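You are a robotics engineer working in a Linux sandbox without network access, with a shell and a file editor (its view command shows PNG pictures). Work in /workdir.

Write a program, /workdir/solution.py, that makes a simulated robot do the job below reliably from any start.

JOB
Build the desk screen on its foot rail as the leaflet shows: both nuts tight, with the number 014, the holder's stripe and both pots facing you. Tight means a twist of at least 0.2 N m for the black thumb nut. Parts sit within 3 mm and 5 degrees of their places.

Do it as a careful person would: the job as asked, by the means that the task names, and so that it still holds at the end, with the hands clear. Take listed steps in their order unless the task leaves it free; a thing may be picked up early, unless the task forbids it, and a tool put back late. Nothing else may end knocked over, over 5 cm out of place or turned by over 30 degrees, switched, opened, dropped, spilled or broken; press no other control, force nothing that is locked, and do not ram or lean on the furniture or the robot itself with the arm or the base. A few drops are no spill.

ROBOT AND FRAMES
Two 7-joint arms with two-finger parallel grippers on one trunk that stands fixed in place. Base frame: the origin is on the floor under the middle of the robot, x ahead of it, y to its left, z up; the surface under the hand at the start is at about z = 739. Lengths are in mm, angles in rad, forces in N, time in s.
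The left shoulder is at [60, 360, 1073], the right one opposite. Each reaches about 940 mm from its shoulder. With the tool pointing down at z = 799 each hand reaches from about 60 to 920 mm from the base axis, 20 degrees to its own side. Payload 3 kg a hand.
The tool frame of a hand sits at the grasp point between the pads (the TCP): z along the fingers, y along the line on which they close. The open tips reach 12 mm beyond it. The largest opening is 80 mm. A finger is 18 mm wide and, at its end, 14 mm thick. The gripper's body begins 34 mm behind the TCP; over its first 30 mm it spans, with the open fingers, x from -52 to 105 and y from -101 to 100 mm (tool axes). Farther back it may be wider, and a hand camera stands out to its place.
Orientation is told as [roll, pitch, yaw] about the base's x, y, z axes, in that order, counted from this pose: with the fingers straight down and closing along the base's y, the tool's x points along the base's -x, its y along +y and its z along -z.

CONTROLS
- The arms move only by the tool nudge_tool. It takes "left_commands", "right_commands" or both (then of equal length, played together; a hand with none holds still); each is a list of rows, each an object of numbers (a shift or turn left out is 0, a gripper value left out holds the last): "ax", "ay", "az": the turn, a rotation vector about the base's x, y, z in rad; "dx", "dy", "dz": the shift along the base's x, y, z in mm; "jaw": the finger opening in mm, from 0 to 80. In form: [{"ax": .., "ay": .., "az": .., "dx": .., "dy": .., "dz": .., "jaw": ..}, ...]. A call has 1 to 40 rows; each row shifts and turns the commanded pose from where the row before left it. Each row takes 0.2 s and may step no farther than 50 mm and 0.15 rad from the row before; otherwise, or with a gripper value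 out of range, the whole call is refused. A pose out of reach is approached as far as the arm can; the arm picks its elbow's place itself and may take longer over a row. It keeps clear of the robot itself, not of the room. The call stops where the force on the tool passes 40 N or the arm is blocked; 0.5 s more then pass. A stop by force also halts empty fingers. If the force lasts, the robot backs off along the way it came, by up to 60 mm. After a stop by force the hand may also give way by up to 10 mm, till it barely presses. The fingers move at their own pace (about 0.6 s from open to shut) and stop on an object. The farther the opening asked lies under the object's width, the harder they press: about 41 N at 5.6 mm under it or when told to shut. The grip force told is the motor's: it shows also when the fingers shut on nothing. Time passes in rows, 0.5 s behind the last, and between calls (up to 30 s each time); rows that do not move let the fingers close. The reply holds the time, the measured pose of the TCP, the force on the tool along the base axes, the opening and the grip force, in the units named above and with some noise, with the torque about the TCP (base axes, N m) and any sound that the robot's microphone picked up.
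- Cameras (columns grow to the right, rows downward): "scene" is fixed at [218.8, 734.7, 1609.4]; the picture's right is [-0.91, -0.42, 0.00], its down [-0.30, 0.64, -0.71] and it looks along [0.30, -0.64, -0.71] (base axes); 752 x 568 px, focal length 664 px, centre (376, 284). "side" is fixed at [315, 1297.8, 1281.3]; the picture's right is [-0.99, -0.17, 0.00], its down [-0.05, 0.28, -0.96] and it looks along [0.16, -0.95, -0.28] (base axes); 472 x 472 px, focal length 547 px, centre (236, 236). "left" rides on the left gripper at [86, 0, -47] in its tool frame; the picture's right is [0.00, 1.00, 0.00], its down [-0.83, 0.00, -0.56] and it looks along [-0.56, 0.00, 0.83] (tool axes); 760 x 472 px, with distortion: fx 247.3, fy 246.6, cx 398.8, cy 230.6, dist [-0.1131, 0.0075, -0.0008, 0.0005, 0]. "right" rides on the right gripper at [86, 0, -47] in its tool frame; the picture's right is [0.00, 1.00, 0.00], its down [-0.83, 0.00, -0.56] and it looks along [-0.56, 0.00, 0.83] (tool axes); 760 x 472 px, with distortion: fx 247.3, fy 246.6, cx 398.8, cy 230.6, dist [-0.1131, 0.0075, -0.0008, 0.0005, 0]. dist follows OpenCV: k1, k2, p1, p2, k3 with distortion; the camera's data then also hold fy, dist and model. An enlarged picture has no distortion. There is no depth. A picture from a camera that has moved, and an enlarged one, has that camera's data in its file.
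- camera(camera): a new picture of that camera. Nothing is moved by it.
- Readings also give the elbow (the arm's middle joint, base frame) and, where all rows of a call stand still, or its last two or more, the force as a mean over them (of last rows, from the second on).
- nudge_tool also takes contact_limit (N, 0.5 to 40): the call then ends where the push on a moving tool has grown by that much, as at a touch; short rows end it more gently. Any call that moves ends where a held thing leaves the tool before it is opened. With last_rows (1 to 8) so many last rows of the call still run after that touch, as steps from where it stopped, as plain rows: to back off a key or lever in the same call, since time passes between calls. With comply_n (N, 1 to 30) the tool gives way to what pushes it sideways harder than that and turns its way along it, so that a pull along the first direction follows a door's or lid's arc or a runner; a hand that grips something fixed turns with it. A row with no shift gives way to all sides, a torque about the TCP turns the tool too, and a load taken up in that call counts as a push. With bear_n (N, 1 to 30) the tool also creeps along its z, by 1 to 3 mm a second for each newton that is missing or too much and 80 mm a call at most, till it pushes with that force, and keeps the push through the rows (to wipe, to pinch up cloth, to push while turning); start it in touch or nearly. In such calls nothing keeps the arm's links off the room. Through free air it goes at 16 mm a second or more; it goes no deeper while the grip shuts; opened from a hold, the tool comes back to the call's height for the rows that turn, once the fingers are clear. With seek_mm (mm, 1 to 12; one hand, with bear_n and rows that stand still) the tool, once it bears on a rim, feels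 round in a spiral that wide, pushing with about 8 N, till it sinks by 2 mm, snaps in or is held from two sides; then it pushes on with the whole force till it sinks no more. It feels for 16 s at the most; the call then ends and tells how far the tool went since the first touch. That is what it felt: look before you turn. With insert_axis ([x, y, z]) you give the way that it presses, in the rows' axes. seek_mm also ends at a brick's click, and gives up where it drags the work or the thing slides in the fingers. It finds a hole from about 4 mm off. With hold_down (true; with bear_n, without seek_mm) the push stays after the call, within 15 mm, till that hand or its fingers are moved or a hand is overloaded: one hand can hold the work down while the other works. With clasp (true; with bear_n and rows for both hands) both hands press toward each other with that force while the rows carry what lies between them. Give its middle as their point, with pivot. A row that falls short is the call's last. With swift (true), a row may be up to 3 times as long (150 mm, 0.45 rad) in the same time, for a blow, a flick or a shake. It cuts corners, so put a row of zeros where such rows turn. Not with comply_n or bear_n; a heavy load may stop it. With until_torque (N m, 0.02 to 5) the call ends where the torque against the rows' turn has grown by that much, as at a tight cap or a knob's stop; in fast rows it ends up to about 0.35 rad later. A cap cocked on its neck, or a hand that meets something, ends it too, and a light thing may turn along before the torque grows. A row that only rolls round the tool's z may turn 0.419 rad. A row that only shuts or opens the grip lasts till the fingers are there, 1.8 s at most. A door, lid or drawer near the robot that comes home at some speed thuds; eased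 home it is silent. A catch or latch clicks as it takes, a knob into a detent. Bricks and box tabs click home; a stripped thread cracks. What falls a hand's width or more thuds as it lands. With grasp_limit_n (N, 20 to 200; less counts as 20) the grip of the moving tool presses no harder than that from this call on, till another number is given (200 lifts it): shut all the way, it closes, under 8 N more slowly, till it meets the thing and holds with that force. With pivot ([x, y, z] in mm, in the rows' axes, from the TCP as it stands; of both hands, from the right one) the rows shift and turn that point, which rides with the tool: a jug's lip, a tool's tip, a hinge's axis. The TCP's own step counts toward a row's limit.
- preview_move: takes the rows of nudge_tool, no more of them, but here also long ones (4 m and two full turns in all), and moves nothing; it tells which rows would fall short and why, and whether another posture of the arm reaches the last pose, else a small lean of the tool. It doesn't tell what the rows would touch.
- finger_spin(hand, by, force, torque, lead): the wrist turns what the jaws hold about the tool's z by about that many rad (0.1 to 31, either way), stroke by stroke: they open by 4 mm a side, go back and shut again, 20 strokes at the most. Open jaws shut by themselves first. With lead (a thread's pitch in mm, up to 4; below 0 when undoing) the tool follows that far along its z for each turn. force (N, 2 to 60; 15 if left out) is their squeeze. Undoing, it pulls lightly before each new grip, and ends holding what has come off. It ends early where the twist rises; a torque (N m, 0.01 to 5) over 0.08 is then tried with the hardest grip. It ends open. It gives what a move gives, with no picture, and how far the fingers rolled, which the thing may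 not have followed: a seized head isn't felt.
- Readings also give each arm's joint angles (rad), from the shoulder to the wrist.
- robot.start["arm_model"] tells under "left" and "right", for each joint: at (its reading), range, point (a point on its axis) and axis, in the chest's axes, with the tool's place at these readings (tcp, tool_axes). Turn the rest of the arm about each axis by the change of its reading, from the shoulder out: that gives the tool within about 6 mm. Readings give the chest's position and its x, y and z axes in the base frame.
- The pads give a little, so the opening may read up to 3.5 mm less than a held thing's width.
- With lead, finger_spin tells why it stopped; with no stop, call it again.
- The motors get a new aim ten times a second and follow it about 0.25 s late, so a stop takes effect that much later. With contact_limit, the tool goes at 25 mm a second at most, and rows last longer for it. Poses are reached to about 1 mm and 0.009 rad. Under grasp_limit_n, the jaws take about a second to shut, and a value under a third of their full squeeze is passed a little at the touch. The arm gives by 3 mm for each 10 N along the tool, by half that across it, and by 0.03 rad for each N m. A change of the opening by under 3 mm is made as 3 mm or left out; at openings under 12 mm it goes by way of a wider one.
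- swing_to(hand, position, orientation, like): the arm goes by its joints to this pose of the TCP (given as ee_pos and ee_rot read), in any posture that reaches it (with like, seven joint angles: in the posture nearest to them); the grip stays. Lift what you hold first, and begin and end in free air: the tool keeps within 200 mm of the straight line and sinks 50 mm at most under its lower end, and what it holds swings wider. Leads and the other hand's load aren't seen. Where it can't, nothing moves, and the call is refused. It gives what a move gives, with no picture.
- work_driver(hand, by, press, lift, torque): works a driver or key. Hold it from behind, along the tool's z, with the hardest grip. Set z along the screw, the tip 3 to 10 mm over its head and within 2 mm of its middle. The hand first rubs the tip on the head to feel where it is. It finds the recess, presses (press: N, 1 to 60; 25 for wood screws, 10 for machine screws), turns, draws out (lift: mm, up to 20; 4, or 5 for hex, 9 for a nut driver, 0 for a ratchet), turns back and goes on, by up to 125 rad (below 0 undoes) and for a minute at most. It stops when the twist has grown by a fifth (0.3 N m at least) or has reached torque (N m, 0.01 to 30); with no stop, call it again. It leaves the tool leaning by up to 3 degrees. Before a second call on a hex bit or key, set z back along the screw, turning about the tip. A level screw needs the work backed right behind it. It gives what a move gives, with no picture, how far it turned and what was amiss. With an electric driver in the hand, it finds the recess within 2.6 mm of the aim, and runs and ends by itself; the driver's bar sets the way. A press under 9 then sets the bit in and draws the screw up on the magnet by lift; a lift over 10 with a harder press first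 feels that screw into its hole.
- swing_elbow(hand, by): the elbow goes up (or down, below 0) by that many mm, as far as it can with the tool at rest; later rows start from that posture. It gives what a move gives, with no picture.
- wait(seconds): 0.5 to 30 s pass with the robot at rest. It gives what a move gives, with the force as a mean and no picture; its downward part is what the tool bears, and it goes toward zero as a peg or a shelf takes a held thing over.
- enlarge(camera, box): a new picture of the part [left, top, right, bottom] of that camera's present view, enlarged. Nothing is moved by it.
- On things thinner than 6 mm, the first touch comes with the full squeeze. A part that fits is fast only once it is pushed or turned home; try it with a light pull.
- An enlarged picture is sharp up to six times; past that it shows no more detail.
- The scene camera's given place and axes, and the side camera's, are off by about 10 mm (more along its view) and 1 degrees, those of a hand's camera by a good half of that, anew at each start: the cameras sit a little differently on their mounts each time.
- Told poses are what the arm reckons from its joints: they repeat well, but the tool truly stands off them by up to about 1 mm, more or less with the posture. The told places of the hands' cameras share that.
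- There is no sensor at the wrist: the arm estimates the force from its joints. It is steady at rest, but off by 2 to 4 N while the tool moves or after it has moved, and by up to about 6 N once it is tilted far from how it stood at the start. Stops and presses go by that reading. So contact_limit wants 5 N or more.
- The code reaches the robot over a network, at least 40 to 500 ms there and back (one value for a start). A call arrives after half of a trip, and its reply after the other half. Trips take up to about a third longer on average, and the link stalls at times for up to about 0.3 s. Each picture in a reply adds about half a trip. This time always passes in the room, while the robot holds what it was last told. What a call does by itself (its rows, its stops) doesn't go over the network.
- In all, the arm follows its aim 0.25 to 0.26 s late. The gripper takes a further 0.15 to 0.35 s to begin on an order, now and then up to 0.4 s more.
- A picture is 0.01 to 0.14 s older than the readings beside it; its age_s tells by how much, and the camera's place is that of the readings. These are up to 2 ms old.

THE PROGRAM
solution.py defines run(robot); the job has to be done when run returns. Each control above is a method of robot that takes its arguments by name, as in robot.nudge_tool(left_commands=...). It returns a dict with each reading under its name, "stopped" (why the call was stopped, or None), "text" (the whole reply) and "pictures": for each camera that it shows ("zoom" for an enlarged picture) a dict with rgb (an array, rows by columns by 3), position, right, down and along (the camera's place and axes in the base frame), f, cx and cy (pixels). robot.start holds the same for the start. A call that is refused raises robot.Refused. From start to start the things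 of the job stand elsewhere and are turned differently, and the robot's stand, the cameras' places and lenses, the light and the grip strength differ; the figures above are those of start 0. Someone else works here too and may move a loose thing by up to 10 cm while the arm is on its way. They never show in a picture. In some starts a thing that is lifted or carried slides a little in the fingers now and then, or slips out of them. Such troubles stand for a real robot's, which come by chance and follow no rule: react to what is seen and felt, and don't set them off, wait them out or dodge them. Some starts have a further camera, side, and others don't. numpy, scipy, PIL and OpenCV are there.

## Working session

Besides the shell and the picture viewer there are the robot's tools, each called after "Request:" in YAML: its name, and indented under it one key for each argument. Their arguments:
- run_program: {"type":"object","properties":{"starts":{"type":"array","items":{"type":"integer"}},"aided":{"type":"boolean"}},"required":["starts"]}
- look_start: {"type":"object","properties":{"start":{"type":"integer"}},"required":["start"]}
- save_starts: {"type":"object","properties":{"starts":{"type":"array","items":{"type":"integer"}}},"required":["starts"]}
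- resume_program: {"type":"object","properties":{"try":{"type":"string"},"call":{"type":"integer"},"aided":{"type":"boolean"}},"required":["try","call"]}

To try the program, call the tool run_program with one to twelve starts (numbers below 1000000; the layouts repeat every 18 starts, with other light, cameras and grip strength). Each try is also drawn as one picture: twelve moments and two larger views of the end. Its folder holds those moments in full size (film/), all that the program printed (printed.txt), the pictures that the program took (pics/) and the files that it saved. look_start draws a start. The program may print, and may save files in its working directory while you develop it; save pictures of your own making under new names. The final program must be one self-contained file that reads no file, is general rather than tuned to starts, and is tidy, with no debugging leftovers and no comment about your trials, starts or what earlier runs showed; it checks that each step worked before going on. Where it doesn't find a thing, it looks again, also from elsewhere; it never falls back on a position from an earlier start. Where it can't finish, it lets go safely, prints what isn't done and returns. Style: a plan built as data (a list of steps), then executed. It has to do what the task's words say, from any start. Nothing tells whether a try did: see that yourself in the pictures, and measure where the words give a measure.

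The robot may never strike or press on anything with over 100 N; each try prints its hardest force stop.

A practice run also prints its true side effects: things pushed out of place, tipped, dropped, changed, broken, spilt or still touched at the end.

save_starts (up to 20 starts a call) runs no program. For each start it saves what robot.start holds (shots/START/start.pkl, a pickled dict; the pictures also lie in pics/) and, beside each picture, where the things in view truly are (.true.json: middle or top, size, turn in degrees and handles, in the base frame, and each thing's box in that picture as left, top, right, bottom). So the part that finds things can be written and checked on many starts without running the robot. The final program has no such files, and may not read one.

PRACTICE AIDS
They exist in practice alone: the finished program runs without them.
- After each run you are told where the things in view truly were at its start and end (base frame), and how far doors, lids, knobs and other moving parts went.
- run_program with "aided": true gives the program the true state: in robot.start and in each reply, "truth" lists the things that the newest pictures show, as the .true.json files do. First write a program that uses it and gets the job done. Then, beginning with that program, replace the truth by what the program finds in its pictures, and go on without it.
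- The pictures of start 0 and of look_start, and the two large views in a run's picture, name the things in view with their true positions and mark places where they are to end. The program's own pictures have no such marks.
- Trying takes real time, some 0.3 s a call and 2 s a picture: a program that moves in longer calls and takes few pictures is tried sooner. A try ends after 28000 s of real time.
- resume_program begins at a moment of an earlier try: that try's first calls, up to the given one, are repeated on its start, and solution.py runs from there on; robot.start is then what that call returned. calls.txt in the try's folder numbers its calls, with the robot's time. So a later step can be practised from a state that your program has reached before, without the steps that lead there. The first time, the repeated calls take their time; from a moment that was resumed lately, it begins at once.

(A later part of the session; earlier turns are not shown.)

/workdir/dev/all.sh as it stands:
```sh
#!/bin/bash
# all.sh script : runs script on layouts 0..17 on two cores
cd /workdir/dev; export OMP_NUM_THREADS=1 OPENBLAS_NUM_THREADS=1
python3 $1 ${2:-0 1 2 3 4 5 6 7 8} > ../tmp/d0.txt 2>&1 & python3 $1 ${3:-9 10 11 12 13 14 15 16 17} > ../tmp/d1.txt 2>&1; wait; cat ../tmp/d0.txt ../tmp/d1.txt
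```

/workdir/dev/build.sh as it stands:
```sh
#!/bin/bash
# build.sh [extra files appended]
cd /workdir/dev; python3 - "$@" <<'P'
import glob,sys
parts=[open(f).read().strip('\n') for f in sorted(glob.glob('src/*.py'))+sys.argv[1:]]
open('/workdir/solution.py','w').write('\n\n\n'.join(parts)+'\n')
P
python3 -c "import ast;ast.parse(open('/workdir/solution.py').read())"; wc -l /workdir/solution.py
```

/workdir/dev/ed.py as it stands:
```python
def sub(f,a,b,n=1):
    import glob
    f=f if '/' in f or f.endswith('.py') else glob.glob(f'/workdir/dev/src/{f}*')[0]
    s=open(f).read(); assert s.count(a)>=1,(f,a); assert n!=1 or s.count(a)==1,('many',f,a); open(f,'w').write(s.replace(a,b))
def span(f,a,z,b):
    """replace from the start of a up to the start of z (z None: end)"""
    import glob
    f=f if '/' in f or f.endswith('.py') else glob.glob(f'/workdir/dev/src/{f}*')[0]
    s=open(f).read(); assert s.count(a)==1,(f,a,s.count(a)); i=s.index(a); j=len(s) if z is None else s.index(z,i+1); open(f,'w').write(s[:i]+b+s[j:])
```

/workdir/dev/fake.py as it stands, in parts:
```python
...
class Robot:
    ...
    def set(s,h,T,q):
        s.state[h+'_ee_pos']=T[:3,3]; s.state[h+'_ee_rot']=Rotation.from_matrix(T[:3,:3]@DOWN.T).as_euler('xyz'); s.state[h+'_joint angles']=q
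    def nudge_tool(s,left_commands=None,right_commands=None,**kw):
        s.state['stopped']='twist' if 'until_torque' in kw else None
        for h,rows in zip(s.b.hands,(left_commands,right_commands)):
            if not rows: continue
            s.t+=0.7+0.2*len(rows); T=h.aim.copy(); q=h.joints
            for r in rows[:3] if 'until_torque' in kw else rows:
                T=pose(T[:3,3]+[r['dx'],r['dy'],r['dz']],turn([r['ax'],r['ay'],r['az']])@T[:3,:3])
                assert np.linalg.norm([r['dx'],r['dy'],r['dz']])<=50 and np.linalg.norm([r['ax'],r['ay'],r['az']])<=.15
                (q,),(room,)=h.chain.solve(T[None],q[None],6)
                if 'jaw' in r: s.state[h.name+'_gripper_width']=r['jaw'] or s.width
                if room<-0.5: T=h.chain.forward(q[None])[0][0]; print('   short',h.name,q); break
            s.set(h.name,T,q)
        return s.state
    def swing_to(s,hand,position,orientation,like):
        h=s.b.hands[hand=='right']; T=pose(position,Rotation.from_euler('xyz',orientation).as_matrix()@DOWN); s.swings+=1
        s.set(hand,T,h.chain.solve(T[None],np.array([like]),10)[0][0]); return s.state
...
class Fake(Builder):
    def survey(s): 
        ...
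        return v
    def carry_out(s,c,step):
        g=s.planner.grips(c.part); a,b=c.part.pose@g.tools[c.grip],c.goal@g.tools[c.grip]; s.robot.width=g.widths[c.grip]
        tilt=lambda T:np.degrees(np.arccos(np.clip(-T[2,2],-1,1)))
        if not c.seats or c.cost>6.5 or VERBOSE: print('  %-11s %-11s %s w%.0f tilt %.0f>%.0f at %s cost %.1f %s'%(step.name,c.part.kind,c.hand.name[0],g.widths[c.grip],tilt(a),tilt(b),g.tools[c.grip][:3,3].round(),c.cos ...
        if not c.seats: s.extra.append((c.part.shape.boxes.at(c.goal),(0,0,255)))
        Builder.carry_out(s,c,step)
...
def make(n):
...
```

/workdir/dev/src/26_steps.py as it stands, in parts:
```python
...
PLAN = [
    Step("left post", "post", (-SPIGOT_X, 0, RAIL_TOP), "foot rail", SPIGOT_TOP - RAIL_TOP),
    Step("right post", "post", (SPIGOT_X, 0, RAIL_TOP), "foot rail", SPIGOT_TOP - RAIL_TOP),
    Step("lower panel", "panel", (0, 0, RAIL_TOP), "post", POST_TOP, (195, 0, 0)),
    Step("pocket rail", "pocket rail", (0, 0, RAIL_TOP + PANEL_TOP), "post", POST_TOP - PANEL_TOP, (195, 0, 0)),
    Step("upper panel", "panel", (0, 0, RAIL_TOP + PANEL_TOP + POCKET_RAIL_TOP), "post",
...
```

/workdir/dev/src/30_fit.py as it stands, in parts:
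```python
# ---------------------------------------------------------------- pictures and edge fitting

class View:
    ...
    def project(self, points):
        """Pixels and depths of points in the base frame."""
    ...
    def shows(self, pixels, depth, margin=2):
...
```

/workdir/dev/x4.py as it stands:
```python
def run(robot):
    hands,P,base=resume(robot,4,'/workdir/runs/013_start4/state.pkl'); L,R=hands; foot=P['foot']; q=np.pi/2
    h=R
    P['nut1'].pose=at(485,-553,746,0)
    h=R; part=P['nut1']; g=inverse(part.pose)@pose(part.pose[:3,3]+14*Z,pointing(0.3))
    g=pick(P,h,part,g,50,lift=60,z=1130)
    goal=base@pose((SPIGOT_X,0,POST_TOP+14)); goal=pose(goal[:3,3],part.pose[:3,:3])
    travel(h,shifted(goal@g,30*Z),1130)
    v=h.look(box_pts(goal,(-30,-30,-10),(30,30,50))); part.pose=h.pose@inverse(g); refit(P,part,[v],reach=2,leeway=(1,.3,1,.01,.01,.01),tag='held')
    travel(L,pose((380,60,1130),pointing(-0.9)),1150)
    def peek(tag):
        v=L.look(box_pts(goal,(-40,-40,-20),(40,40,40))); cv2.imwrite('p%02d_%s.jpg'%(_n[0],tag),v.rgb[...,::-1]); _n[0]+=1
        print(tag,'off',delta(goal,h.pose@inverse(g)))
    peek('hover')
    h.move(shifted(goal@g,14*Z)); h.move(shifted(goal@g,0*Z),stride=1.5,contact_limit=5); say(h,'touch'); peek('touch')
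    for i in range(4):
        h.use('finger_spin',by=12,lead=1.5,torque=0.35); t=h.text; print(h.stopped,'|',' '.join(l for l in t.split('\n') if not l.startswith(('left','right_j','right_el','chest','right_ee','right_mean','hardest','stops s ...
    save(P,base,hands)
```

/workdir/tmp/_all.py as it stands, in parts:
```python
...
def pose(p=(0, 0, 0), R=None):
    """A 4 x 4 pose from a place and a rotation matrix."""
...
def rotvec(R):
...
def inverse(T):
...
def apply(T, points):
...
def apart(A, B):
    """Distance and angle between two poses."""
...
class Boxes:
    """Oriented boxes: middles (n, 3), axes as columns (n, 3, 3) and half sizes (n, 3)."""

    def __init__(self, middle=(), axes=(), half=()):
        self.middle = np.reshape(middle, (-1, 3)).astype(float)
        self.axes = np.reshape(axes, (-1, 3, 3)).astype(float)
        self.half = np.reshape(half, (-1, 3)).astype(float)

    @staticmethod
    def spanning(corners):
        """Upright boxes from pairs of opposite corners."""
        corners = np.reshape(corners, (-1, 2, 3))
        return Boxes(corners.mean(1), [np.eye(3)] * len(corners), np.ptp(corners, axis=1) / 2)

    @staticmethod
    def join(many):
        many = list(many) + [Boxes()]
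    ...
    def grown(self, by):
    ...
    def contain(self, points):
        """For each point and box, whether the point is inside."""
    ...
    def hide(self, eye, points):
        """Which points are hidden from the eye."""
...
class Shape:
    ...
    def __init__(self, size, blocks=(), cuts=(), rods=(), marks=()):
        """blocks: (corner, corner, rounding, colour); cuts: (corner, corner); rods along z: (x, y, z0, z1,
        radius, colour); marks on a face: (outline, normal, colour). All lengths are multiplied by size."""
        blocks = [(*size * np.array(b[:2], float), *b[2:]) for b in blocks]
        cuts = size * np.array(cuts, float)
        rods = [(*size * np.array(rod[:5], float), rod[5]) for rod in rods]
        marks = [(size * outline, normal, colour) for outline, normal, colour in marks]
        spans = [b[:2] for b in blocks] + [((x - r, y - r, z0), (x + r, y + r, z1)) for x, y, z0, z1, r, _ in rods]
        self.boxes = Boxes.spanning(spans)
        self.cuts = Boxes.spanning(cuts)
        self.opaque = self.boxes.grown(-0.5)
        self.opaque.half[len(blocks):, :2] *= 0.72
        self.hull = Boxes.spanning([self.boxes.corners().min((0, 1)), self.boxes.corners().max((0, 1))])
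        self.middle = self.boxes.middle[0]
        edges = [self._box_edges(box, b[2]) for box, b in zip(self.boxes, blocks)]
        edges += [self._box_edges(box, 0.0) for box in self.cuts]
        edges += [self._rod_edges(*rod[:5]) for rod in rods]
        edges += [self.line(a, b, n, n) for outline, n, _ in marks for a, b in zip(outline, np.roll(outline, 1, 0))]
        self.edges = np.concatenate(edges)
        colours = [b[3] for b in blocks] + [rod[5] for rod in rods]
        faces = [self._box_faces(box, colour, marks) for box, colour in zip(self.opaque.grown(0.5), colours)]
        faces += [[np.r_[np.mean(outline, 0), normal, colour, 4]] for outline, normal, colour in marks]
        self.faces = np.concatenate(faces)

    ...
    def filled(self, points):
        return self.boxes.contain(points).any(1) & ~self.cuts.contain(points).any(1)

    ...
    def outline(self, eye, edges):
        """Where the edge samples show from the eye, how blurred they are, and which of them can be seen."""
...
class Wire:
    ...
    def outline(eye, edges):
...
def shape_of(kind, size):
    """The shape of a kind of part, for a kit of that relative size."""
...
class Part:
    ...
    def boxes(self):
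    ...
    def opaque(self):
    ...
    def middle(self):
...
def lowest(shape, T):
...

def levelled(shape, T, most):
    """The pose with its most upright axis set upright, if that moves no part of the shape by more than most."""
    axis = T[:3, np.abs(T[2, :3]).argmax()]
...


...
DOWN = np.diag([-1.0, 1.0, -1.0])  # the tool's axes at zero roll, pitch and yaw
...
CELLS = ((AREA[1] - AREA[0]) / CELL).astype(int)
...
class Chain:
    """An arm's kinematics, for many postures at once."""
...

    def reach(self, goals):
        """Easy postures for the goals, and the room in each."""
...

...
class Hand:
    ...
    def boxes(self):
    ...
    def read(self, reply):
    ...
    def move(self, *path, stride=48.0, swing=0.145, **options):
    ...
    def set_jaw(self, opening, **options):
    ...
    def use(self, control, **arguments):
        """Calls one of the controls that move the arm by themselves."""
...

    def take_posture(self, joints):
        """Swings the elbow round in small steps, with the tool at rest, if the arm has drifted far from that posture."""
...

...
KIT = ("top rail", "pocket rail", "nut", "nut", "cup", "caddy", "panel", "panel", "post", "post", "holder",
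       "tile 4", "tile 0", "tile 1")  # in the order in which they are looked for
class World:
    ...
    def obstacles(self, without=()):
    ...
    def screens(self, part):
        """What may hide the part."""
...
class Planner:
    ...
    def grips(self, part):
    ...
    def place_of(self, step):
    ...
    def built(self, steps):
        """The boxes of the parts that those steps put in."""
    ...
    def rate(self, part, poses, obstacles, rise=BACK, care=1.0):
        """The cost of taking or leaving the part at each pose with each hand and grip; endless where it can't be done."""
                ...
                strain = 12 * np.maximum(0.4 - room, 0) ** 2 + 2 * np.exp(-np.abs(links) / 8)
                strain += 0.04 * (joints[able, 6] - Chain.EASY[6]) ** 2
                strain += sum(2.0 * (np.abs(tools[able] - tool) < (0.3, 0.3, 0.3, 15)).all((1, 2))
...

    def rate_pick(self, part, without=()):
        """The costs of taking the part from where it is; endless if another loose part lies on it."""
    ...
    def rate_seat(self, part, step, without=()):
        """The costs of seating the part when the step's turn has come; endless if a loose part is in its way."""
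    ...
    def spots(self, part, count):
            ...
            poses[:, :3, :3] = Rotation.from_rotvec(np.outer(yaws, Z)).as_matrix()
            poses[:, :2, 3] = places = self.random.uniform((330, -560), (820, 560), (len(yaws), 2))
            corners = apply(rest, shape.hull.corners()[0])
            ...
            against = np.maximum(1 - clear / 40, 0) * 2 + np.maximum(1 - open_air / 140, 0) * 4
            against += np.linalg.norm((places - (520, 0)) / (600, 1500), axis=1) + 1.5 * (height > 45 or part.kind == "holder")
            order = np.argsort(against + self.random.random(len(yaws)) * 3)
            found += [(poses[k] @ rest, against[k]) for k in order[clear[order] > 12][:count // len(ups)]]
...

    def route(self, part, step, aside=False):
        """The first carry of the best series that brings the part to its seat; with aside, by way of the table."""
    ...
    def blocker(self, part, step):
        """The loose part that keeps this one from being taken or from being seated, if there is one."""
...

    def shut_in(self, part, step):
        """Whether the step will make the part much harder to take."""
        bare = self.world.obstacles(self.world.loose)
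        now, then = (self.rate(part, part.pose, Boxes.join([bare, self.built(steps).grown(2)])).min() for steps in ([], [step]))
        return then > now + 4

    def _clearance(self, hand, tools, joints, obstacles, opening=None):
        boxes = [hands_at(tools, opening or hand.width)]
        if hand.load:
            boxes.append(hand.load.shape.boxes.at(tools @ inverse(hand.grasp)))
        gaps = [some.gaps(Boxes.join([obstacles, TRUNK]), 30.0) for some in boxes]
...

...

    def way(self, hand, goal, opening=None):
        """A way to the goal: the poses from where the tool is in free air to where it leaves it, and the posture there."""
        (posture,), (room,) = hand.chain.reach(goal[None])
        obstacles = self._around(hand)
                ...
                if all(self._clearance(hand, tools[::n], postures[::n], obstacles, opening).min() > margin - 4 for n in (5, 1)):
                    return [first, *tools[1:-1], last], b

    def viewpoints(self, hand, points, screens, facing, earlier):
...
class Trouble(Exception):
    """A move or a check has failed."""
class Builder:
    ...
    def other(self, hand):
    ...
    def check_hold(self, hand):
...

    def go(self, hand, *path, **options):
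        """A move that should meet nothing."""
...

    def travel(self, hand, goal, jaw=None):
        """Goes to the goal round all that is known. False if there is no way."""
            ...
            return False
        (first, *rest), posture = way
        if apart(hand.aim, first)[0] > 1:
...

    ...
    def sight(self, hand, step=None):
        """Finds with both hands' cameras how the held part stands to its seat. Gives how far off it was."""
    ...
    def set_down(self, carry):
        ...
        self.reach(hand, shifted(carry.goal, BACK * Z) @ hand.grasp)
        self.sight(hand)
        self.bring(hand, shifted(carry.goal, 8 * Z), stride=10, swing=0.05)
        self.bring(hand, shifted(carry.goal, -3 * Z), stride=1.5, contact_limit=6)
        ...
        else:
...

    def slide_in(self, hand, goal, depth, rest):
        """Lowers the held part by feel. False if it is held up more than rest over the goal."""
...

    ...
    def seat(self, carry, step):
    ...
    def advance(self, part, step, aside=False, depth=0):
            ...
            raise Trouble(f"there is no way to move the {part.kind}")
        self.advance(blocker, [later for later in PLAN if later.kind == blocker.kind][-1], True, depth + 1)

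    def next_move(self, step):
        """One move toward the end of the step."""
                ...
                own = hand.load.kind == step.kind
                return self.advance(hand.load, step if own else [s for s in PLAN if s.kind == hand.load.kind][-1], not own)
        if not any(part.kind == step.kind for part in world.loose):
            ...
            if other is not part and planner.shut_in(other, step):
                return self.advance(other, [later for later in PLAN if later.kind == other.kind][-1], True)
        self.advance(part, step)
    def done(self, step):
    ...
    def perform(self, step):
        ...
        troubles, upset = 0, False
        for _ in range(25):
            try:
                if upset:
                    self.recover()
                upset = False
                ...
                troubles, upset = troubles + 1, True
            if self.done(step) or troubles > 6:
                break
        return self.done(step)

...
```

```bash
cd /workdir/dev; python3 - <<'P'
from ed import *
span('60','    def shut_in','    def _clearance','''    def shut_in(self, part, step):
        """Whether the step will make the part so hard to take that it is better put elsewhere first."""
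        bare = self.world.obstacles(self.world.loose)
        now, then = (self.rate(part, part.pose, Boxes.join([bare, self.built(steps).grown(2)])) for steps in ([], [step]))
        if not then.min() > now.min() + 1:
            return False
        ends = self.rate_seat(part, LAST_STEP[part.kind], self.world.loose)
        return (then + ends).min() > now.min() + ends.min() + 3

''')
s=open('src/26_steps.py').read()+'LAST_STEP = {step.kind: step for step in PLAN}\n'; open('src/26_steps.py','w').write(s)
sub('70','[later for later in PLAN if later.kind == blocker.kind][-1]','LAST_STEP[blocker.kind]')
sub('70','[s for s in PLAN if s.kind == hand.load.kind][-1]','LAST_STEP[hand.load.kind]')
sub('70','[later for later in PLAN if later.kind == other.kind][-1]','LAST_STEP[other.kind]')
sub('60','''(joints[able, 6] - Chain.EASY[6]) ** 2''','''(joints[able, 6] - Chain.EASY[6]) ** 2 + 0.3 * joints[able, 0] ** 2''')
P
timeout 570 ./all.sh fake.py
```

```text
LAYOUT 0
  caddy       caddy       r w59 tilt 0>0 at [ 0.  0. 32.] cost 9.1 to [ 743. -560.] up [0. 0. 1.]
   views 0
  holder      holder      l w17 tilt 0>0 at [23.  3.  8.] cost 25.3 to [517. 461.] up [0. 1. 0.]
  right nut   nut         l w29 tilt 23>23 at [-1. -0. 18.] cost 24.1 to [475. 392.] up [0. 0. 1.]
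right nut: there is no way to move the nut
right nut: there is no way to move the nut
  right nut   nut         l w29 tilt 0>0 at [ 0.  0. 16.] cost 14.0 to [452. 386.] up [0. 0. 1.]
right nut: there is no way to move the nut
  right nut   nut         r w29 tilt 23>23 at [ 0. -1. 18.] cost 10.5 to [ 650. -549.] up [0. 0. 1.]
   short right [-0.31  0.18  0.39  2.19  0.14  0.44 -3.65]
right nut: the right arm stopped: fell short
right nut: there is no way to move the nut
  right nut   nut         r w29 tilt 21>23 at [ 0. -1. 18.] cost 10.7 to [ 633. -550.] up [0. 0. 1.]
   views 0
  holder      holder      l w17 tilt 23>68 at [-24.   5.   8.] cost 18.1 to [519. 402.] up [-1.  0.  0.]
  holder      holder      l w25 tilt 68>22 at [-1.  0. 18.] cost 8.1 SEAT
  cup         cup         r w59 tilt 0>0 at [ 0.  0. 71.] cost 11.0 to [ 690. -542.] up [0. 0. 1.]
   views 0
  cpu 65 sim 2015 swings 83
LAYOUT 1
  pocket rail pocket rail r w12 tilt 0>0 at [-0.  0. 22.] cost 7.4 to [ 819. -315.] up [0. 0. 1.]
  holder      holder      r w24 tilt 22>68 at [ 1.  0. -2.] cost 18.1 to [ 652. -558.] up [1. 0. 0.]
  holder      holder      r w24 tilt 68>22 at [ 1.  0. 18.] cost 8.1 SEAT
  caddy       caddy       r w57 tilt 23>23 at [  0. -13.  30.] cost 6.7 SEAT
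  cup         cup         r w57 tilt 23>23 at [ 0.  1. 68.] cost 11.3 to [ 508. -330.] up [0. 0. 1.]
  cpu 45 sim 1763 swings 64
LAYOUT 2
  right post  post        l w30 tilt 23>68 at [  0.   7. 181.] cost 14.1 SEAT
  cup         cup         l w52 tilt 0>0 at [ 0.  0. 62.] cost 12.5 to [424. 558.] up [0. 0. 1.]
  holder      holder      r w15 tilt 0>0 at [0. 5. 7.] cost 25.5 to [ 510. -488.] up [0. 1. 0.]
  holder      holder      r w15 tilt 23>68 at [21.  7.  7.] cost 18.8 to [ 508. -324.] up [1. 0. 0.]
  holder      holder      r w22 tilt 68>22 at [ 1.  0. 17.] cost 8.5 SEAT
  caddy       caddy       r w52 tilt 23>23 at [  0. -12.  28.] cost 7.1 SEAT
  cup         cup         l w52 tilt 23>23 at [  0. -12.  62.] cost 7.2 SEAT
  cpu 46 sim 1796 swings 66
LAYOUT 3
   short right [ 0.52  0.88  0.21  1.34 -0.48  1.07  2.08]
right post: the right arm stopped: fell short
  right post  post        r w26 tilt 60>23 at [  1.   0. 233.] cost 7.4 SEAT
  pocket rail pocket rail r w13 tilt 0>0 at [-0.  0. 23.] cost 9.1 to [ 747. -389.] up [0. 0. 1.]
   views 0
  holder      holder      r w17 tilt 22>68 at [61. -5.  9.] cost 18.6 to [ 778. -557.] up [1. 0. 0.]
   views 0
left nut: there is no way to move the nut
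left nut: there is no way to move the nut
left nut: there is no way to move the nut
left nut: there is no way to move the nut
left nut: there is no way to move the nut
left nut: there is no way to move the nut
left nut: there is no way to move the nut
  FAILED left nut
  cpu 32 sim 946 swings 35
LAYOUT 4
  right nut   nut         r w27 tilt 0>0 at [ 0.  0. 15.] cost 8.8 to [ 694. -535.] up [0. 0. 1.]
right post: there is no way to move the nut
  right nut   nut         r w27 tilt 0>0 at [ 0.  0. 15.] cost 9.0 to [ 795. -520.] up [0. 0. 1.]
   views 0
  pocket rail pocket rail r w12 tilt 0>0 at [-0.  0. 22.] cost 7.0 to [ 489. -423.] up [0. 0. 1.]
  caddy       caddy       r w56 tilt 0>0 at [ 0.  0. 30.] cost 9.3 to [ 747. -507.] up [0. 0. 1.]
   views 0
  cup         cup         r w56 tilt 23>23 at [ 0.  1. 67.] cost 12.3 to [ 465. -465.] up [0. 0. 1.]
  cpu 42 sim 1719 swings 69
LAYOUT 5
  cup         cup         r w59 tilt 0>0 at [ 0.  0. 71.] cost 10.4 to [ 814. -283.] up [0. 0. 1.]
  pocket rail pocket rail r w13 tilt 0>0 at [-0.  0. 23.] cost 7.5 to [ 576. -426.] up [0. 0. 1.]
  holder      holder      r w25 tilt 7>0 at [-0.  0. 15.] cost 9.3 to [ 587. -288.] up [0. 0. 1.]
  cpu 42 sim 1831 swings 78
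LAYOUT 6
  caddy       caddy       l w53 tilt 0>0 at [ 0.  0. 29.] cost 10.7 to [607. 534.] up [0. 0. 1.]
   views 0
  pocket rail pocket rail r w11 tilt 0>0 at [-0.  0. 21.] cost 7.3 to [ 664. -385.] up [0. 0. 1.]
  cup         cup         r w53 tilt 0>0 at [  0. -11.  64.] cost 12.4 to [ 682. -349.] up [0. 0. 1.]
   short left [ 0.03  0.55 -0.15  2.   -0.3   0.7   2.08]
  cpu 43 sim 1712 swings 68
LAYOUT 7
  cup         cup         r w59 tilt 23>23 at [ 0.  1. 70.] cost 10.8 to [ 506. -348.] up [0. 0. 1.]
  caddy       caddy       r w59 tilt 45>45 at [  0. -15.  31.] cost 13.1 to [ 811. -430.] up [0. 0. 1.]
   views 0
  pocket rail pocket rail r w13 tilt 0>0 at [-0.  0. 23.] cost 7.7 to [ 699. -532.] up [0. 0. 1.]
   views 0
  cpu 44 sim 1723 swings 70
LAYOUT 8
  pocket rail pocket rail l w12 tilt 0>0 at [-67.   0.  22.] cost 10.1 to [ 578. -285.] up [0. 0. 1.]
  holder      holder      r w23 tilt 0>0 at [22.  0. 15.] cost 9.9 to [ 467. -232.] up [0. 0. 1.]
  caddy       caddy       l w55 tilt 23>23 at [  0. -13.  29.] cost 7.1 SEAT
  cup         cup         r w55 tilt 0>0 at [ 0.  0. 66.] cost 10.4 to [ 504. -182.] up [0. 0. 1.]
  cpu 42 sim 1742 swings 50
LAYOUT 9
  pocket rail pocket rail l w12 tilt 23>23 at [-68.   0.  22.] cost 9.0 SEAT
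  cup         cup         l w55 tilt 0>0 at [ 0.  0. 66.] cost 10.8 to [ 497. -210.] up [0. 0. 1.]
  caddy       caddy       r w55 tilt 23>23 at [ 0.  1. 29.] cost 9.4 to [467. -25.] up [0. 0. 1.]
  cpu 42 sim 1624 swings 49
LAYOUT 10
  right nut   nut         r w26 tilt 0>0 at [ 0.  0. 15.] cost 8.6 to [ 557. -477.] up [0. 0. 1.]
  caddy       caddy       r w55 tilt 45>45 at [ 0.  2. 28.] cost 13.5 to [ 442. -466.] up [0. 0. 1.]
   views 0
  right post  post        r w31 tilt 23>68 at [  0.   6. 148.] cost 13.2 SEAT
  pocket rail pocket rail r w12 tilt 0>0 at [-0.  0. 22.] cost 8.2 to [ 814. -337.] up [0. 0. 1.]
   views 0
  top rail    top rail    r w26 tilt 0>0 at [88.  0. 15.] cost 6.9 SEAT
  left nut    nut         r w26 tilt 23>23 at [ 0.  1. 18.] cost 9.7 to [543. 336.] up [0. 0. 1.]
  cup         cup         r w55 tilt 0>0 at [ 0.  0. 66.] cost 10.7 to [ 469. -309.] up [0. 0. 1.]
  cpu 46 sim 1866 swings 50
LAYOUT 11
  pocket rail pocket rail r w12 tilt 0>0 at [-0.  0. 22.] cost 7.1 to [ 594. -556.] up [0. 0. 1.]
   views 0
  cup         cup         r w56 tilt 45>45 at [ 0.  2. 67.] cost 14.1 to [ 517. -468.] up [0. 0. 1.]
   views 0
  left nut    nut         r w27 tilt 0>0 at [ 0.  0. 16.] cost 9.2 to [ 510. -244.] up [0. 0. 1.]
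  right nut   nut         r w27 tilt 0>0 at [ 0.  0. 16.] cost 8.3 SEAT
  holder      holder      l w16 tilt 23>68 at [-1.  6.  8.] cost 19.8 to [530. 498.] up [-1.  0.  0.]
  holder      holder      l w24 tilt 68>23 at [-1.  0. 18.] cost 8.2 SEAT
  caddy       caddy       r w56 tilt 23>23 at [ 0.  1. 30.] cost 9.7 to [ 522. -257.] up [0. 0. 1.]
  cpu 48 sim 1871 swings 59
LAYOUT 12
  left nut    nut         r w25 tilt 0>0 at [ 0.  0. 15.] cost 8.7 to [ 510. -198.] up [0. 0. 1.]
right nut: there is no way to move the nut
right nut: there is no way to move the nut
right nut: there is no way to move the nut
right nut: there is no way to move the nut
right nut: there is no way to move the nut
right nut: there is no way to move the nut
right nut: there is no way to move the nut
  FAILED right nut
  cpu 27 sim 958 swings 22
LAYOUT 13
  right nut   nut         r w28 tilt 0>0 at [ 0.  0. 16.] cost 8.9 to [ 718. -380.] up [0. 0. 1.]
   views 0
  top rail    top rail    l w27 tilt 23>23 at [ 1.  0. 17.] cost 11.3 to [394. 108.] up [0. 0. 1.]
tile 4: the right hand finds no free way
  cpu 36 sim 1696 swings 72
LAYOUT 14
  pocket rail pocket rail r w12 tilt 0>0 at [-0.  0. 22.] cost 7.4 to [ 819. -238.] up [0. 0. 1.]
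  cup         cup         r w3 tilt 23>23 at [-27.  -1.  68.] cost 15.6 to [ 494. -461.] up [0. 0. 1.]
  left nut    nut         r w27 tilt 0>0 at [ 0.  0. 16.] cost 9.0 to [ 504. -182.] up [0. 0. 1.]
  cpu 40 sim 1771 swings 52
LAYOUT 15
  left post   post        r w25 tilt 45>45 at [ -2.   0. 224.] cost 7.2 SEAT
  caddy       caddy       r w58 tilt 0>0 at [ 0.  0. 31.] cost 10.1 to [ 493. -396.] up [0. 0. 1.]
  pocket rail pocket rail l w12 tilt 0>0 at [-0.  0. 23.] cost 7.8 to [767.  65.] up [0. 0. 1.]
  cup         cup         r w58 tilt 0>0 at [ 0.  0. 69.] cost 10.0 to [ 496. -248.] up [0. 0. 1.]
  right nut   nut         r w28 tilt 23>23 at [-1. -0. 18.] cost 10.7 to [ 608. -462.] up [0. 0. 1.]
   views 0
  cpu 45 sim 1745 swings 64
LAYOUT 16
  left post   post        r w22 tilt 45>45 at [ -4.   0. 182.] cost 8.1 SEAT
  right nut   nut         r w25 tilt 45>45 at [ 2.  0. 18.] cost 16.7 to [ 618. -435.] up [0. 0. 1.]
   views 0
  right post  post        r w22 tilt 0>0 at [ 3.  0. 14.] cost 16.2 to [ 664. -471.] up [1. 0. 0.]
  right post  post        r w22 tilt 23>68 at [  3.   0. 181.] cost 10.3 SEAT
  pocket rail pocket rail r w11 tilt 0>0 at [-0.  0. 21.] cost 8.3 to [ 783. -454.] up [0. 0. 1.]
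   views 0
  left nut    nut         r w25 tilt 0>0 at [ 0.  0. 15.] cost 9.1 to [428. 312.] up [0. 0. 1.]
  caddy       caddy       r w52 tilt 0>0 at [ 0.  0. 28.] cost 10.8 to [ 621. -430.] up [0. 0. 1.]
  caddy       caddy       r w52 tilt 23>23 at [  0. -12.  28.] cost 7.0 SEAT
  cup         cup         r w52 tilt 23>23 at [  0. -12.  62.] cost 6.9 SEAT
  cpu 47 sim 1797 swings 55
LAYOUT 17
  pocket rail pocket rail r w11 tilt 0>0 at [-0.  0. 21.] cost 7.1 to [ 744. -350.] up [0. 0. 1.]
right nut: there is no way to move the nut
right nut: there is no way to move the nut
right nut: there is no way to move the nut
right nut: there is no way to move the nut
right nut: there is no way to move the nut
right nut: there is no way to move the nut
right nut: there is no way to move the nut
  FAILED right nut
  cpu 29 sim 1002 swings 35
```

```bash
cd /workdir/dev; python3 - <<'P'
from ed import *
sub('20','''        return self.boxes.contain(points).any(1) & ~self.cuts.contain(points).any(1)''','''        beside = self.round & (np.linalg.norm((points[:, None] - self.boxes.middle)[..., :2], axis=-1) > self.boxes.half[:, 0])
        return (self.boxes.contain(points) & ~beside).any(1) & ~self.cuts.contain(points).any(1)''')
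sub('20','''        self.opaque = self.boxes.grown(-0.5)
        self.opaque.half[len(blocks):, :2] *= 0.72''','''        self.round = np.arange(len(spans)) >= len(blocks)
        self.opaque = self.boxes.grown(-0.5)
        self.opaque.half[self.round, :2] *= 0.72''')
sub('60','(330, -560), (820, 560)','(330, -520), (800, 520)')
span('60','''    def way(self''','''        (posture,)''','''    def way(self, hand, goal, opening=None):
        """A way to the goal through free air: the tool's poses and the postures at its stages, or None."""
''')
sub('60','''                    return [first, *tools[1:-1], last], b
''','''                    tools[0], tools[-1] = first, last
                    stages = np.unique(np.linspace(0, len(tools) - 1, 2 + len(tools) // 45 + 3 * (bulge > 0)).astype(int))
                    return tools[stages], postures[stages]
''')
span('40','    def take_posture','    @staticmethod','''    def swing(self, goal, joints):
        """Goes by the joints to the goal, in that posture."""
        try:
            self.use("swing_to", position=goal[:3, 3].tolist(), like=joints.tolist(),
                     orientation=Rotation.from_matrix(goal[:3, :3] @ DOWN).as_euler("xyz").tolist())
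        except self.robot.Refused:
            self.move(goal)

''')
span('70','        (first, *rest)','    def reach','''        stages, postures = way
        if apart(hand.aim, stages[0])[0] > 1:
            self.go(hand, stages[0], stride=35)
        if jaw and abs(jaw - hand.jaw) > 1:
            hand.set_jaw(jaw)
        for stage, joints in zip(stages[1:], postures[1:]):
            hand.swing(stage, joints)
            self.check_move(hand)
        self.go(hand, goal, goal, stride=35)
        return True

''')
span('70','    def go(self','    def travel','''    def check_move(self, hand):
        self.check_hold(hand)
        if hand.stopped:
            raise Trouble(f"the {hand.name} arm stopped: {hand.stopped}")

    def go(self, hand, *path, **options):
        """A move that should meet nothing."""
        hand.move(*path, **options)
        self.check_move(hand)

''')
sub('70','''        self.sight(hand)
''','''        if tippy(part.shape, carry.goal):
            self.sight(hand)
''')
sub('25','''def levelled(''','''def tippy(shape, T):
    """Whether a shape that stands like that is easily tipped over."""
    corners = shape.boxes.corners().reshape(-1, 3)
    heights = corners @ T[2, :3]
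    return np.ptp(heights) > 3 * np.sort(np.ptp(corners[heights < heights.min() + 1], axis=0))[1]


def levelled(''')
sub('60','''            against += np.linalg.norm((places - (520, 0)) / (600, 1500), axis=1) + 1.5 * (height > 45 or part.kind == "holder")
''','''            against += np.linalg.norm((places - (520, 0)) / (400, 1000), axis=1)
            against += tippy(shape, rest) * (1 + np.abs(places[:, 1]) / 300)
''')
P
cat > hooks.py <<'P'
# dev hooks: logging and overlays
import time, pickle, os, traceback
np.set_printoptions(precision=1,suppress=True,linewidth=220)
_log=open('log.txt','w'); _state=dict(n=0,t=0.0,calls=0,t0=time.time(),views=[],b=None)
_print=print
def log(*a): _print('[%4.0f c%d]'%(_state['t'],_state['calls']),*a,file=_log,flush=True)
def print(*a): log('PRINT',*a); _print(*a)
def _delta(A,B):
    D=inverse(A)@B; return np.r_[D[:3,3],rotvec(D[:3,:3])*1000]
def _overlay(views,items,tag):
    ims=[]
    for v in views:
        im=np.clip(v.rgb[...,::-1]*1.4,0,255).astype(np.uint8).copy()
        for k,(shape,T) in enumerate(items):
            if T is None: continue
            q,_,seen=shape.outline(apply(inverse(T),v.eye),shape.edges); Q=apply(T,q[seen]); Q=Q[~v.screens.hide(v.eye,Q)]
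            px,d=v.project(Q)
            for u,w in px[v.shows(px,d)]: cv2.circle(im,(int(u*16),int(w*16)),8,[(0,0,255),(255,0,255),(255,255,0)][k%3],-1,cv2.LINE_AA,4)
        ims.append(cv2.resize(im,(760,472)))
    if not ims: return ''
    ims+=[0*ims[0]]*(-len(ims)%min(3,len(ims)))
    name='o%03d_%s.jpg'%(_state['n'],tag.replace(' ','')); _state['n']+=1
    cv2.imwrite(name,np.vstack([np.hstack(ims[i:i+3]) for i in range(0,len(ims),3)])); 
    b=_state['b']
    pickle.dump(dict(views=[dict(rgb=cv2.imencode('.jpg',v.rgb,[1,95,cv2.IMWRITE_JPEG_SAMPLING_FACTOR,cv2.IMWRITE_JPEG_SAMPLING_FACTOR_444])[1],f=v.f,centre=v.centre,camera=getattr(v,'camera0',v.camera),tool=v.tool,hand=v.hand,screens=(v.screens.middle,v.screens.axes,v.screens.half)) for v in views],world=_state.get('before'),after=_world(b)),open(name[:-4]+'.pkl','wb'))
    return name[:4]
def _world(b):
    w=b.world
    return dict(size=w.size,table=w.table,greys=w.greys,leaf=(w.leaflets.middle,w.leaflets.axes,w.leaflets.half),parts=[(p.kind,p.pose,p.merit,p.fixed) for p in w.parts],
      hands=[(h.mount,h.pose,w.parts.index(h.load) if h.load else None,h.grip,h.grasp,h.jaw,h.joints,h.width) for h in b.hands])
def _wrap(cls,name):
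    def deco(f):
        old=getattr(cls,name); setattr(cls,name,lambda *a,**k:f(old,*a,**k))
    return deco
class _Robot:
    def __init__(s,r): s.r=r; s.start=r.start; s.Refused=r.Refused
    def __getattr__(s,k):
        def call(**a):
            _state['calls']+=1
            try: out=getattr(s.r,k)(**a)
            except s.Refused as e: log('REFUSED',k,str(e)[:200]); raise
            t=_state['t']; _state['t']=out.get('t',t)
            if k=='swing_to':
                e=np.abs(np.array(out[a['hand']+'_joint angles'])-a['like']).max()
                if e>0.12 or VERB: log('   swing',a['hand'],'dt %.1f err %.2f'%(_state['t']-t,e))
            extra=[l for l in out['text'].split('\n') if l and not l.startswith(('left_','right_','chest','t:','stopped','hardest','stops so'))] if k not in('enlarge','camera') else []
            if out.get('stopped') or extra:
                h='left' if 'left_commands' in a or a.get('hand')=='left' else 'right'
                log('   stop',k,h,str(out.get('stopped'))[:90],'F',np.array(out[h+'_ft_force']),'M',np.array(out[h+'_torque'])*1000,'w',out[h+'_gripper_width'],' '.join(extra)[:200])
            return out
        return call
VERB=False
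_search_pose=search_pose
def search_pose(shape,T,views,*a,**k):
    f=_search_pose(shape,T,views,*a,**k); _state['fit']=f; _state['fitviews']=views
    log('   search merit %.2f n %d'%(f.merit,f.samples),_delta(T@pose(shape.middle),f.pose@pose(shape.middle)),'sd',np.sqrt(np.diag(f.doubt))*[1,1,1,1e3,1e3,1e3]); return f
@_wrap(Hand,'snap')
def _(old,s,box):
    v=old(s,box); v.camera0=v.camera; _state['views'].append(v); return v
@_wrap(Builder,'survey')
def _(old,s):
    _state['b']=s; _state['before']=_world(s); old(s); w=s.world
    n=_overlay([v for v in _state['views'] if v.f<460][-12:],[(p.shape,p.pose) for p in w.known],'survey'); _state['views']=[]
    log('survey',n,'size %.3f table %.1f'%(w.size,w.table),[h.calibrated for h in s.hands],' '.join('%s%s%.0f%s'%(p.kind[:2]+p.kind[-1],'!' if p.pose is None else ':',100*p.merit,'' if p.pose is None else p.middle[:2].round().astype(int)) for p in w.parts if not p.fixed))
@_wrap(Finder,'study')
def _(old,s,part,others):
    T,m=old(s,part,others); log('  study',part.kind,'merit %.2f'%m,_delta(part.pose@pose(part.shape.middle),T@pose(part.shape.middle)),'low %.1f'%(lowest(part.shape,T)-s.survey.table),_overlay(s.survey.views,[(part.shape,T)],'study '+part.kind)); return T,m
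@_wrap(Builder,'inspect')
def _(old,s,*a):
    _state['before']=_world(s); _state['views']=[]; return old(s,*a)
@_wrap(Builder,'align')
def _(old,s,view,seat,joint):
    r=old(s,view,seat,joint); _state['seat']=seat; _state['shifts'].append(r); return r
@_wrap(Builder,'sight')
def _(old,s,hand,step=None):
    _state['before']=_world(s); _state['seat']=None; _state['shifts']=[]; part=hand.load; r=old(s,hand,step); seat=_state['seat']
    log('  sight off %.1f'%r,'shifts',*_state['shifts'],_overlay(_state['fitviews'],[(part.shape,_state['fit'].pose)]+([(seat.shape,seat.pose)] if seat else []),'sight '+part.kind)); return r
@_wrap(Builder,'pick')
def _(old,s,c):
    _state['before']=_world(s); _state['fit']=None
    try: old(s,c)
    finally: log('  picked w %.1f'%c.hand.width,'F',c.hand.force,_overlay(_state['fitviews'],[(c.part.shape,_state['fit'].pose)],'pre '+c.part.kind) if _state['fit'] else '')
@_wrap(Builder,'bring')
def _(old,s,hand,goal,**k):
    part=hand.load; r=old(s,hand,goal,**k); log('   bring',r,_delta(goal,part.pose),'F',hand.force,'M',(hand.torque*1000).round()); return r
@_wrap(Builder,'slide_in')
def _(old,s,hand,goal,*a):
    part=hand.load; r=old(s,hand,goal,*a); log('  slide_in',r,_delta(goal,part.pose)); return r
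@_wrap(Builder,'screw')
def _(old,s,hand,goal):
    part=hand.load
    try: return old(s,hand,goal)
    finally: log('  screwed: tcp over goal %.1f'%(hand.pose[2,3]-goal[2,3]),'M',hand.torque*1000)
@_wrap(Builder,'carry_out')
def _(old,s,c,step):
    g=s.planner.grips(c.part); a,b=c.part.pose@g.tools[c.grip],c.goal@g.tools[c.grip]
    tilt=lambda T:np.degrees(np.arccos(np.clip(-T[2,2],-1,1)))
    log('CARRY %s: %s from %s %s w%.1f tilt %.0f>%.0f at %s cost %.1f %s'%(step.name,c.part.kind,c.part.middle.round(),c.hand.name,g.widths[c.grip],tilt(a),tilt(b),g.tools[c.grip][:3,3].round(),c.cost,'SEAT' if c.seats else 'to %s up %s'%(c.goal[:2,3].round(),c.goal[2,:3].round())))
    return old(s,c,step)
@_wrap(Builder,'next_move')
def _(old,s,step):
    pickle.dump((_world(s),s.world.bare if s.world.bare is None else np.packbits(s.world.bare)),open('state%d.pkl'%_state['calls'],'wb')); log('MOVE',step.name,'real %.0f cpu %.0f'%(time.time()-_state['t0'],time.process_time())); return old(s,step)
_run=run
STOP_AFTER=None; RESUME=None
def run(robot):
    robot=_Robot(robot)
    if STOP_AFTER: 
        old=Builder.perform; Builder.perform=lambda s,step: PLAN.index(step)<STOP_AFTER and old(s,step)
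    if RESUME:
        name,call=RESUME; now=robot.start; robot.start=pickle.load(open(f'/workdir/runs/{name}/first.pkl','rb')); _state['calls']=call
        d,bare=pickle.load(open(f'/workdir/runs/{name}/state{call}.pkl','rb')); survey=Builder.survey
        def restore(s):
            Builder.survey=survey; _state['b']=s; w=s.world; s.surveys=1
            w.size,w.table,w.greys,w.leaflets=d['size'],d['table'],d['greys'],Boxes(*d['leaf']); w.bare=np.unpackbits(bare)[:CELLS.prod()].reshape(CELLS)>0
            w.parts=[Part(k,shape_of(k,w.size),T,m,f) for k,T,m,f in d['parts']]; w.foot=w.parts[0]
            for h,(mount,_,load,grip,grasp,jaw,_,_) in zip(s.hands,d['hands']):
                h.read(now); h.aim,h.mount,h.calibrated,h.grip,h.grasp,h.jaw=h.pose,mount,True,grip,grasp,jaw; h.load=None if load is None else w.parts[load]
        Builder.survey=restore
    pickle.dump({k:({c:{**p,'rgb':np.zeros(p['rgb'].shape[:2]+(0,),np.uint8)} for c,p in v.items()} if k=='pictures' else v) for k,v in robot.start.items()},open('first.pkl','wb'))
    try: _run(robot)
    except Exception: log(traceback.format_exc()); _print('CRASH',traceback.format_exc()[-400:])
    log('END real %.0f cpu %.0f'%(time.time()-_state['t0'],time.process_time()))
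    if _state['b']: pickle.dump(_world(_state['b']),open('final.pkl','wb'))
P
python3 - <<'P'
from ed import *
sub('70','''        for _ in range(25):
            try:''','''        for _ in range(25):
            if self.done(step) or troubles > 6:
                break
            try:''')
sub('70','''            if self.done(step) or troubles > 6:
                break
        return''','''        return''')
sub('fake.py',"s.swings+=1","s.swings+=1; s.t+=3")
P
timeout 570 ./all.sh fake.py "0 3 13" "12 17 4"; echo "VERB=True; STOP_AFTER=3" > ../tmp/opt.py; ./build.sh hooks.py ../tmp/opt.py
```

```text
LAYOUT 0
  caddy       caddy       r w59 tilt 23>23 at [  0. -14.  31.] cost 10.5 to [ 775. -491.] up [0. 0. 1.]
  holder      holder      l w17 tilt 0>0 at [23.  3.  8.] cost 46.1 to [493. 462.] up [0. 1. 0.]
right nut: there is no way to move the nut
right nut: there is no way to move the nut
right nut: there is no way to move the nut
right nut: there is no way to move the nut
right nut: there is no way to move the nut
right nut: there is no way to move the nut
right nut: there is no way to move the nut
  FAILED right nut
  cpu 48 sim 722 swings 138
LAYOUT 3
  right post  post        r w26 tilt 60>23 at [  1.   0. 233.] cost 7.4 SEAT
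  pocket rail pocket rail r w13 tilt 0>0 at [-0.  0. 23.] cost 9.3 to [ 742. -389.] up [0. 0. 1.]
  holder      holder      r w17 tilt 22>68 at [61. -5.  9.] cost 20.4 to [ 795. -260.] up [1. 0. 0.]
  holder      holder      r w26 tilt 68>23 at [25.  0. 18.] cost 9.4 SEAT
  caddy       caddy       r w60 tilt 0>0 at [ 0.  0. 32.] cost 9.1 to [ 566. -410.] up [0. 0. 1.]
  cpu 34 sim 1308 swings 265
LAYOUT 13
  right nut   nut         r w28 tilt 0>0 at [ 0.  0. 16.] cost 10.7 to [ 664. -396.] up [0. 0. 1.]
  top rail    top rail    l w27 tilt 23>23 at [ 1.  0. 17.] cost 11.5 to [391. 100.] up [0. 0. 1.]
  left nut    nut         l w28 tilt 0>0 at [ 0.  0. 16.] cost 7.1 SEAT
tile 4: the right hand finds no free way
  cpu 32 sim 1300 swings 265
LAYOUT 12
  left nut    nut         r w25 tilt 0>0 at [ 0. -0. 15.] cost 10.5 to [ 479. -196.] up [0. 0. 1.]
right nut: there is no way to move the nut
right nut: there is no way to move the nut
right nut: there is no way to move the nut
right nut: there is no way to move the nut
right nut: there is no way to move the nut
right nut: there is no way to move the nut
right nut: there is no way to move the nut
  FAILED right nut
  cpu 31 sim 758 swings 158
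LAYOUT 17
  pocket rail pocket rail r w11 tilt 0>0 at [-0.  0. 21.] cost 7.4 to [ 729. -374.] up [0. 0. 1.]
right nut: there is no way to move the nut
right nut: there is no way to move the nut
right nut: there is no way to move the nut
right nut: there is no way to move the nut
right nut: there is no way to move the nut
right nut: there is no way to move the nut
right nut: there is no way to move the nut
  FAILED right nut
  cpu 29 sim 811 swings 176
LAYOUT 4
  right nut   nut         r w27 tilt 0>0 at [ 0.  0. 15.] cost 10.8 to [ 726. -519.] up [0. 0. 1.]
  right nut   nut         r w27 tilt 0>0 at [ 0. -0. 15.] cost 10.9 to [ 685. -448.] up [0. 0. 1.]
  pocket rail pocket rail r w12 tilt 0>0 at [-0.  0. 22.] cost 7.2 to [ 483. -436.] up [0. 0. 1.]
  caddy       caddy       r w56 tilt 0>0 at [ 0.  0. 30.] cost 9.3 to [402. -68.] up [0. 0. 1.]
  cup         cup         r w56 tilt 23>23 at [ 0.  1. 67.] cost 11.1 to [ 470. -407.] up [0. 0. 1.]
  cpu 40 sim 1331 swings 261
2085 /workdir/solution.py
```

```bash
cd /workdir/dev; cat > t.py <<'P'
from fake import *
b=make(12); w=b.world; P=b.planner
for step in PLAN[:7]:
    p=min([p for p in w.loose if p.kind==step.kind],key=lambda p:np.linalg.norm(p.middle-w.foot.middle)); p.pose=P.place_of(step); p.fixed=True
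step=PLAN[7]; p=[p for p in w.loose if p.kind=='nut'][0]
s=P.rate_pick(p); e=P.rate_seat(p,step); print(s.min(),e.min(),(s+e).min(), P.route(p,step))
for k in set(KIT): print(k,len(P.grips([p for p in w.parts if p.kind==k][0]).tools))
P
python3 t.py
```

```text
1.0149090864587693 0.8922852101416597 1.9071942966004294 Carry(part=Part(kind='nut', shape=<lib.Shape object at 0x7ff984ee5270>, pose=array([[   0.71,   -0.71,    0.  ,  495.  ],
       [   0.71,    0.71,    0.  , -386.  ],
       [   0.  ,    0.  ,    1.  ,  747.77],
       [   0.  ,    0.  ,    0.  ,    1.  ]]), merit=0.0, fixed=False), hand=<lib.Hand object at 0x7ff99de9d950>, grip=np.int64(176), goal=array([[  -0.86,   -0.5 ,   -0.  ,  662.34],
       [   0.5 ,   -0.86,   -0.  , -163.3 ],
       [  -0.  ,   -0.  ,    1.  ,  982.29],
       [   0.  ,    0.  ,    0.  ,    1.  ]]), seats=np.True_, cost=np.float64(4.907194296600429))
top rail 120
tile 1 128
pocket rail 116
tile 4 120
post 142
tile 0 128
panel 22
caddy 124
cup 84
nut 224
holder 164
```

Request:
run_program:
  starts: [4,9]

```text
start 4: the program ran to its end; ended at 491 s after 273 calls; force stops 0; side effects: none; picture: runs/023_start4/film.png
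truly, at the start (base frame, mm): grooved post middle [442.0, -432.0, 870.0], turned 161.0 degrees; grooved post middle [587.0, -538.0, 870.0], turned -87.0 degrees; cloth panel middle [612.0, 294.0, 802.0], turned -10.0 degrees; cloth panel middle [600.0, 225.0, 802.0], turned -10.0 degrees; pocket rail middle [515.0, -35.0, 761.0], turned -107.0 degrees; green pen cup middle [316.0, -464.0, 783.0], turned -46.0 degrees; orange clip caddy middle [785.0, -410.0, 765.0], turned -131.0 degrees; top rail middle [397.0, -99.0, 753.0], turned -97.0 degrees; blue number holder middle [325.0, -150.0, 764.0], turned -99.0 degrees; figure zero tile middle [357.0, 83.0, 776.0], turned -104.0 degrees; figure one tile middle [342.0, 25.0, 776.0], turned -104.0 degrees; figure four tile middle [372.0, 147.0, 776.0], turned -104.0 degrees; black thumb nut middle [678.0, -340.0, 754.0], turned -63.0 degrees; black thumb nut middle [735.0, -252.0, 754.0], turned -68.0 degrees; post board middle [591.0, -439.0, 761.0], turned -97.0 degrees; tile stand middle [357.0, 83.0, 753.0], turned -104.0 degrees
truly, at the end (base frame, mm): grooved post middle [565.0, -280.0, 886.0], turned -97.0 degrees; grooved post middle [615.0, 128.0, 886.0], turned -97.0 degrees; cloth panel middle [589.0, -76.0, 810.0], turned -97.0 degrees; cloth panel middle [600.0, 225.0, 802.0], turned -10.0 degrees; pocket rail middle [742.0, -60.0, 761.0], turned -92.0 degrees; green pen cup middle [316.0, -464.0, 783.0], turned -46.0 degrees; orange clip caddy middle [785.0, -410.0, 765.0], turned -131.0 degrees; top rail middle [397.0, -99.0, 753.0], turned -97.0 degrees; blue number holder middle [325.0, -150.0, 764.0], turned -99.0 degrees; figure zero tile middle [357.0, 83.0, 776.0], turned -104.0 degrees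; figure one tile middle [342.0, 25.0, 776.0], turned -104.0 degrees; figure four tile middle [372.0, 147.0, 776.0], turned -104.0 degrees; black thumb nut middle [690.0, -404.0, 754.0], turned 122.0 degrees; black thumb nut middle [710.0, -485.0, 754.0], turned 30.0 degrees
right post: there is no way to move the nut
Not done: pocket rail, upper panel, top rail, left nut, right nut, holder, tile 0, tile 1, tile 4, caddy, cup

start 9: the program ran to its end; ended at 409 s after 266 calls; force stops 0; side effects: none; picture: runs/023_start9/film.png
truly, at the start (base frame, mm): grooved post middle [564.0, -303.0, 870.0], turned -89.0 degrees; grooved post middle [685.0, -196.0, 870.0], turned -24.0 degrees; cloth panel middle [515.0, 560.0, 802.0], turned 20.0 degrees; cloth panel middle [539.0, 495.0, 802.0], turned 20.0 degrees; pocket rail middle [579.0, 2.0, 762.0], turned 98.0 degrees; green pen cup middle [721.0, 116.0, 784.0], turned 96.0 degrees; orange clip caddy middle [860.0, -287.0, 766.0], turned 155.0 degrees; top rail middle [483.0, 166.0, 754.0], turned -82.0 degrees; blue number holder middle [423.0, 45.0, 765.0], turned -90.0 degrees; figure zero tile middle [370.0, 291.0, 777.0], turned -67.0 degrees; figure one tile middle [393.0, 236.0, 777.0], turned -67.0 degrees; figure four tile middle [345.0, 351.0, 777.0], turned -67.0 degrees; black thumb nut middle [654.0, -269.0, 755.0], turned -80.0 degrees; black thumb nut middle [444.0, -82.0, 755.0], turned 75.0 degrees; post board middle [739.0, -160.0, 762.0], turned -79.0 degrees; tile stand middle [370.0, 291.0, 754.0], turned -67.0 degrees
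truly, at the end (base frame, mm): grooved post middle [587.0, 384.0, 886.0], turned -79.0 degrees; grooved post middle [665.0, -15.0, 886.0], turned 101.0 degrees; cloth panel middle [626.0, 184.0, 810.0], turned -79.0 degrees; cloth panel middle [540.0, 493.0, 802.0], turned 20.0 degrees; pocket rail middle [579.0, 2.0, 762.0], turned 98.0 degrees; green pen cup middle [731.0, 122.0, 784.0], turned 97.0 degrees; orange clip caddy middle [860.0, -287.0, 766.0], turned 155.0 degrees; top rail middle [483.0, 166.0, 754.0], turned -82.0 degrees; blue number holder middle [423.0, 45.0, 765.0], turned -90.0 degrees; figure zero tile middle [370.0, 291.0, 777.0], turned -67.0 degrees; figure one tile middle [393.0, 236.0, 777.0], turned -67.0 degrees; figure four tile middle [345.0, 351.0, 777.0], turned -67.0 degrees; black thumb nut middle [654.0, -269.0, 755.0], turned -80.0 degrees; black thumb nut middle [444.0, -82.0, 755.0], turned 75.0 degrees; panel stand middle [528.0, 526.0, 763.0], turned -70.0 degrees; tile stand middle [370.0, 291.0, 754.0], turned -67.0 degrees
lower panel: the panel isn't between the fingers as it should be
Not done: pocket rail, upper panel, top rail, left nut, right nut, holder, tile 0, tile 1, tile 4, caddy, cup
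```

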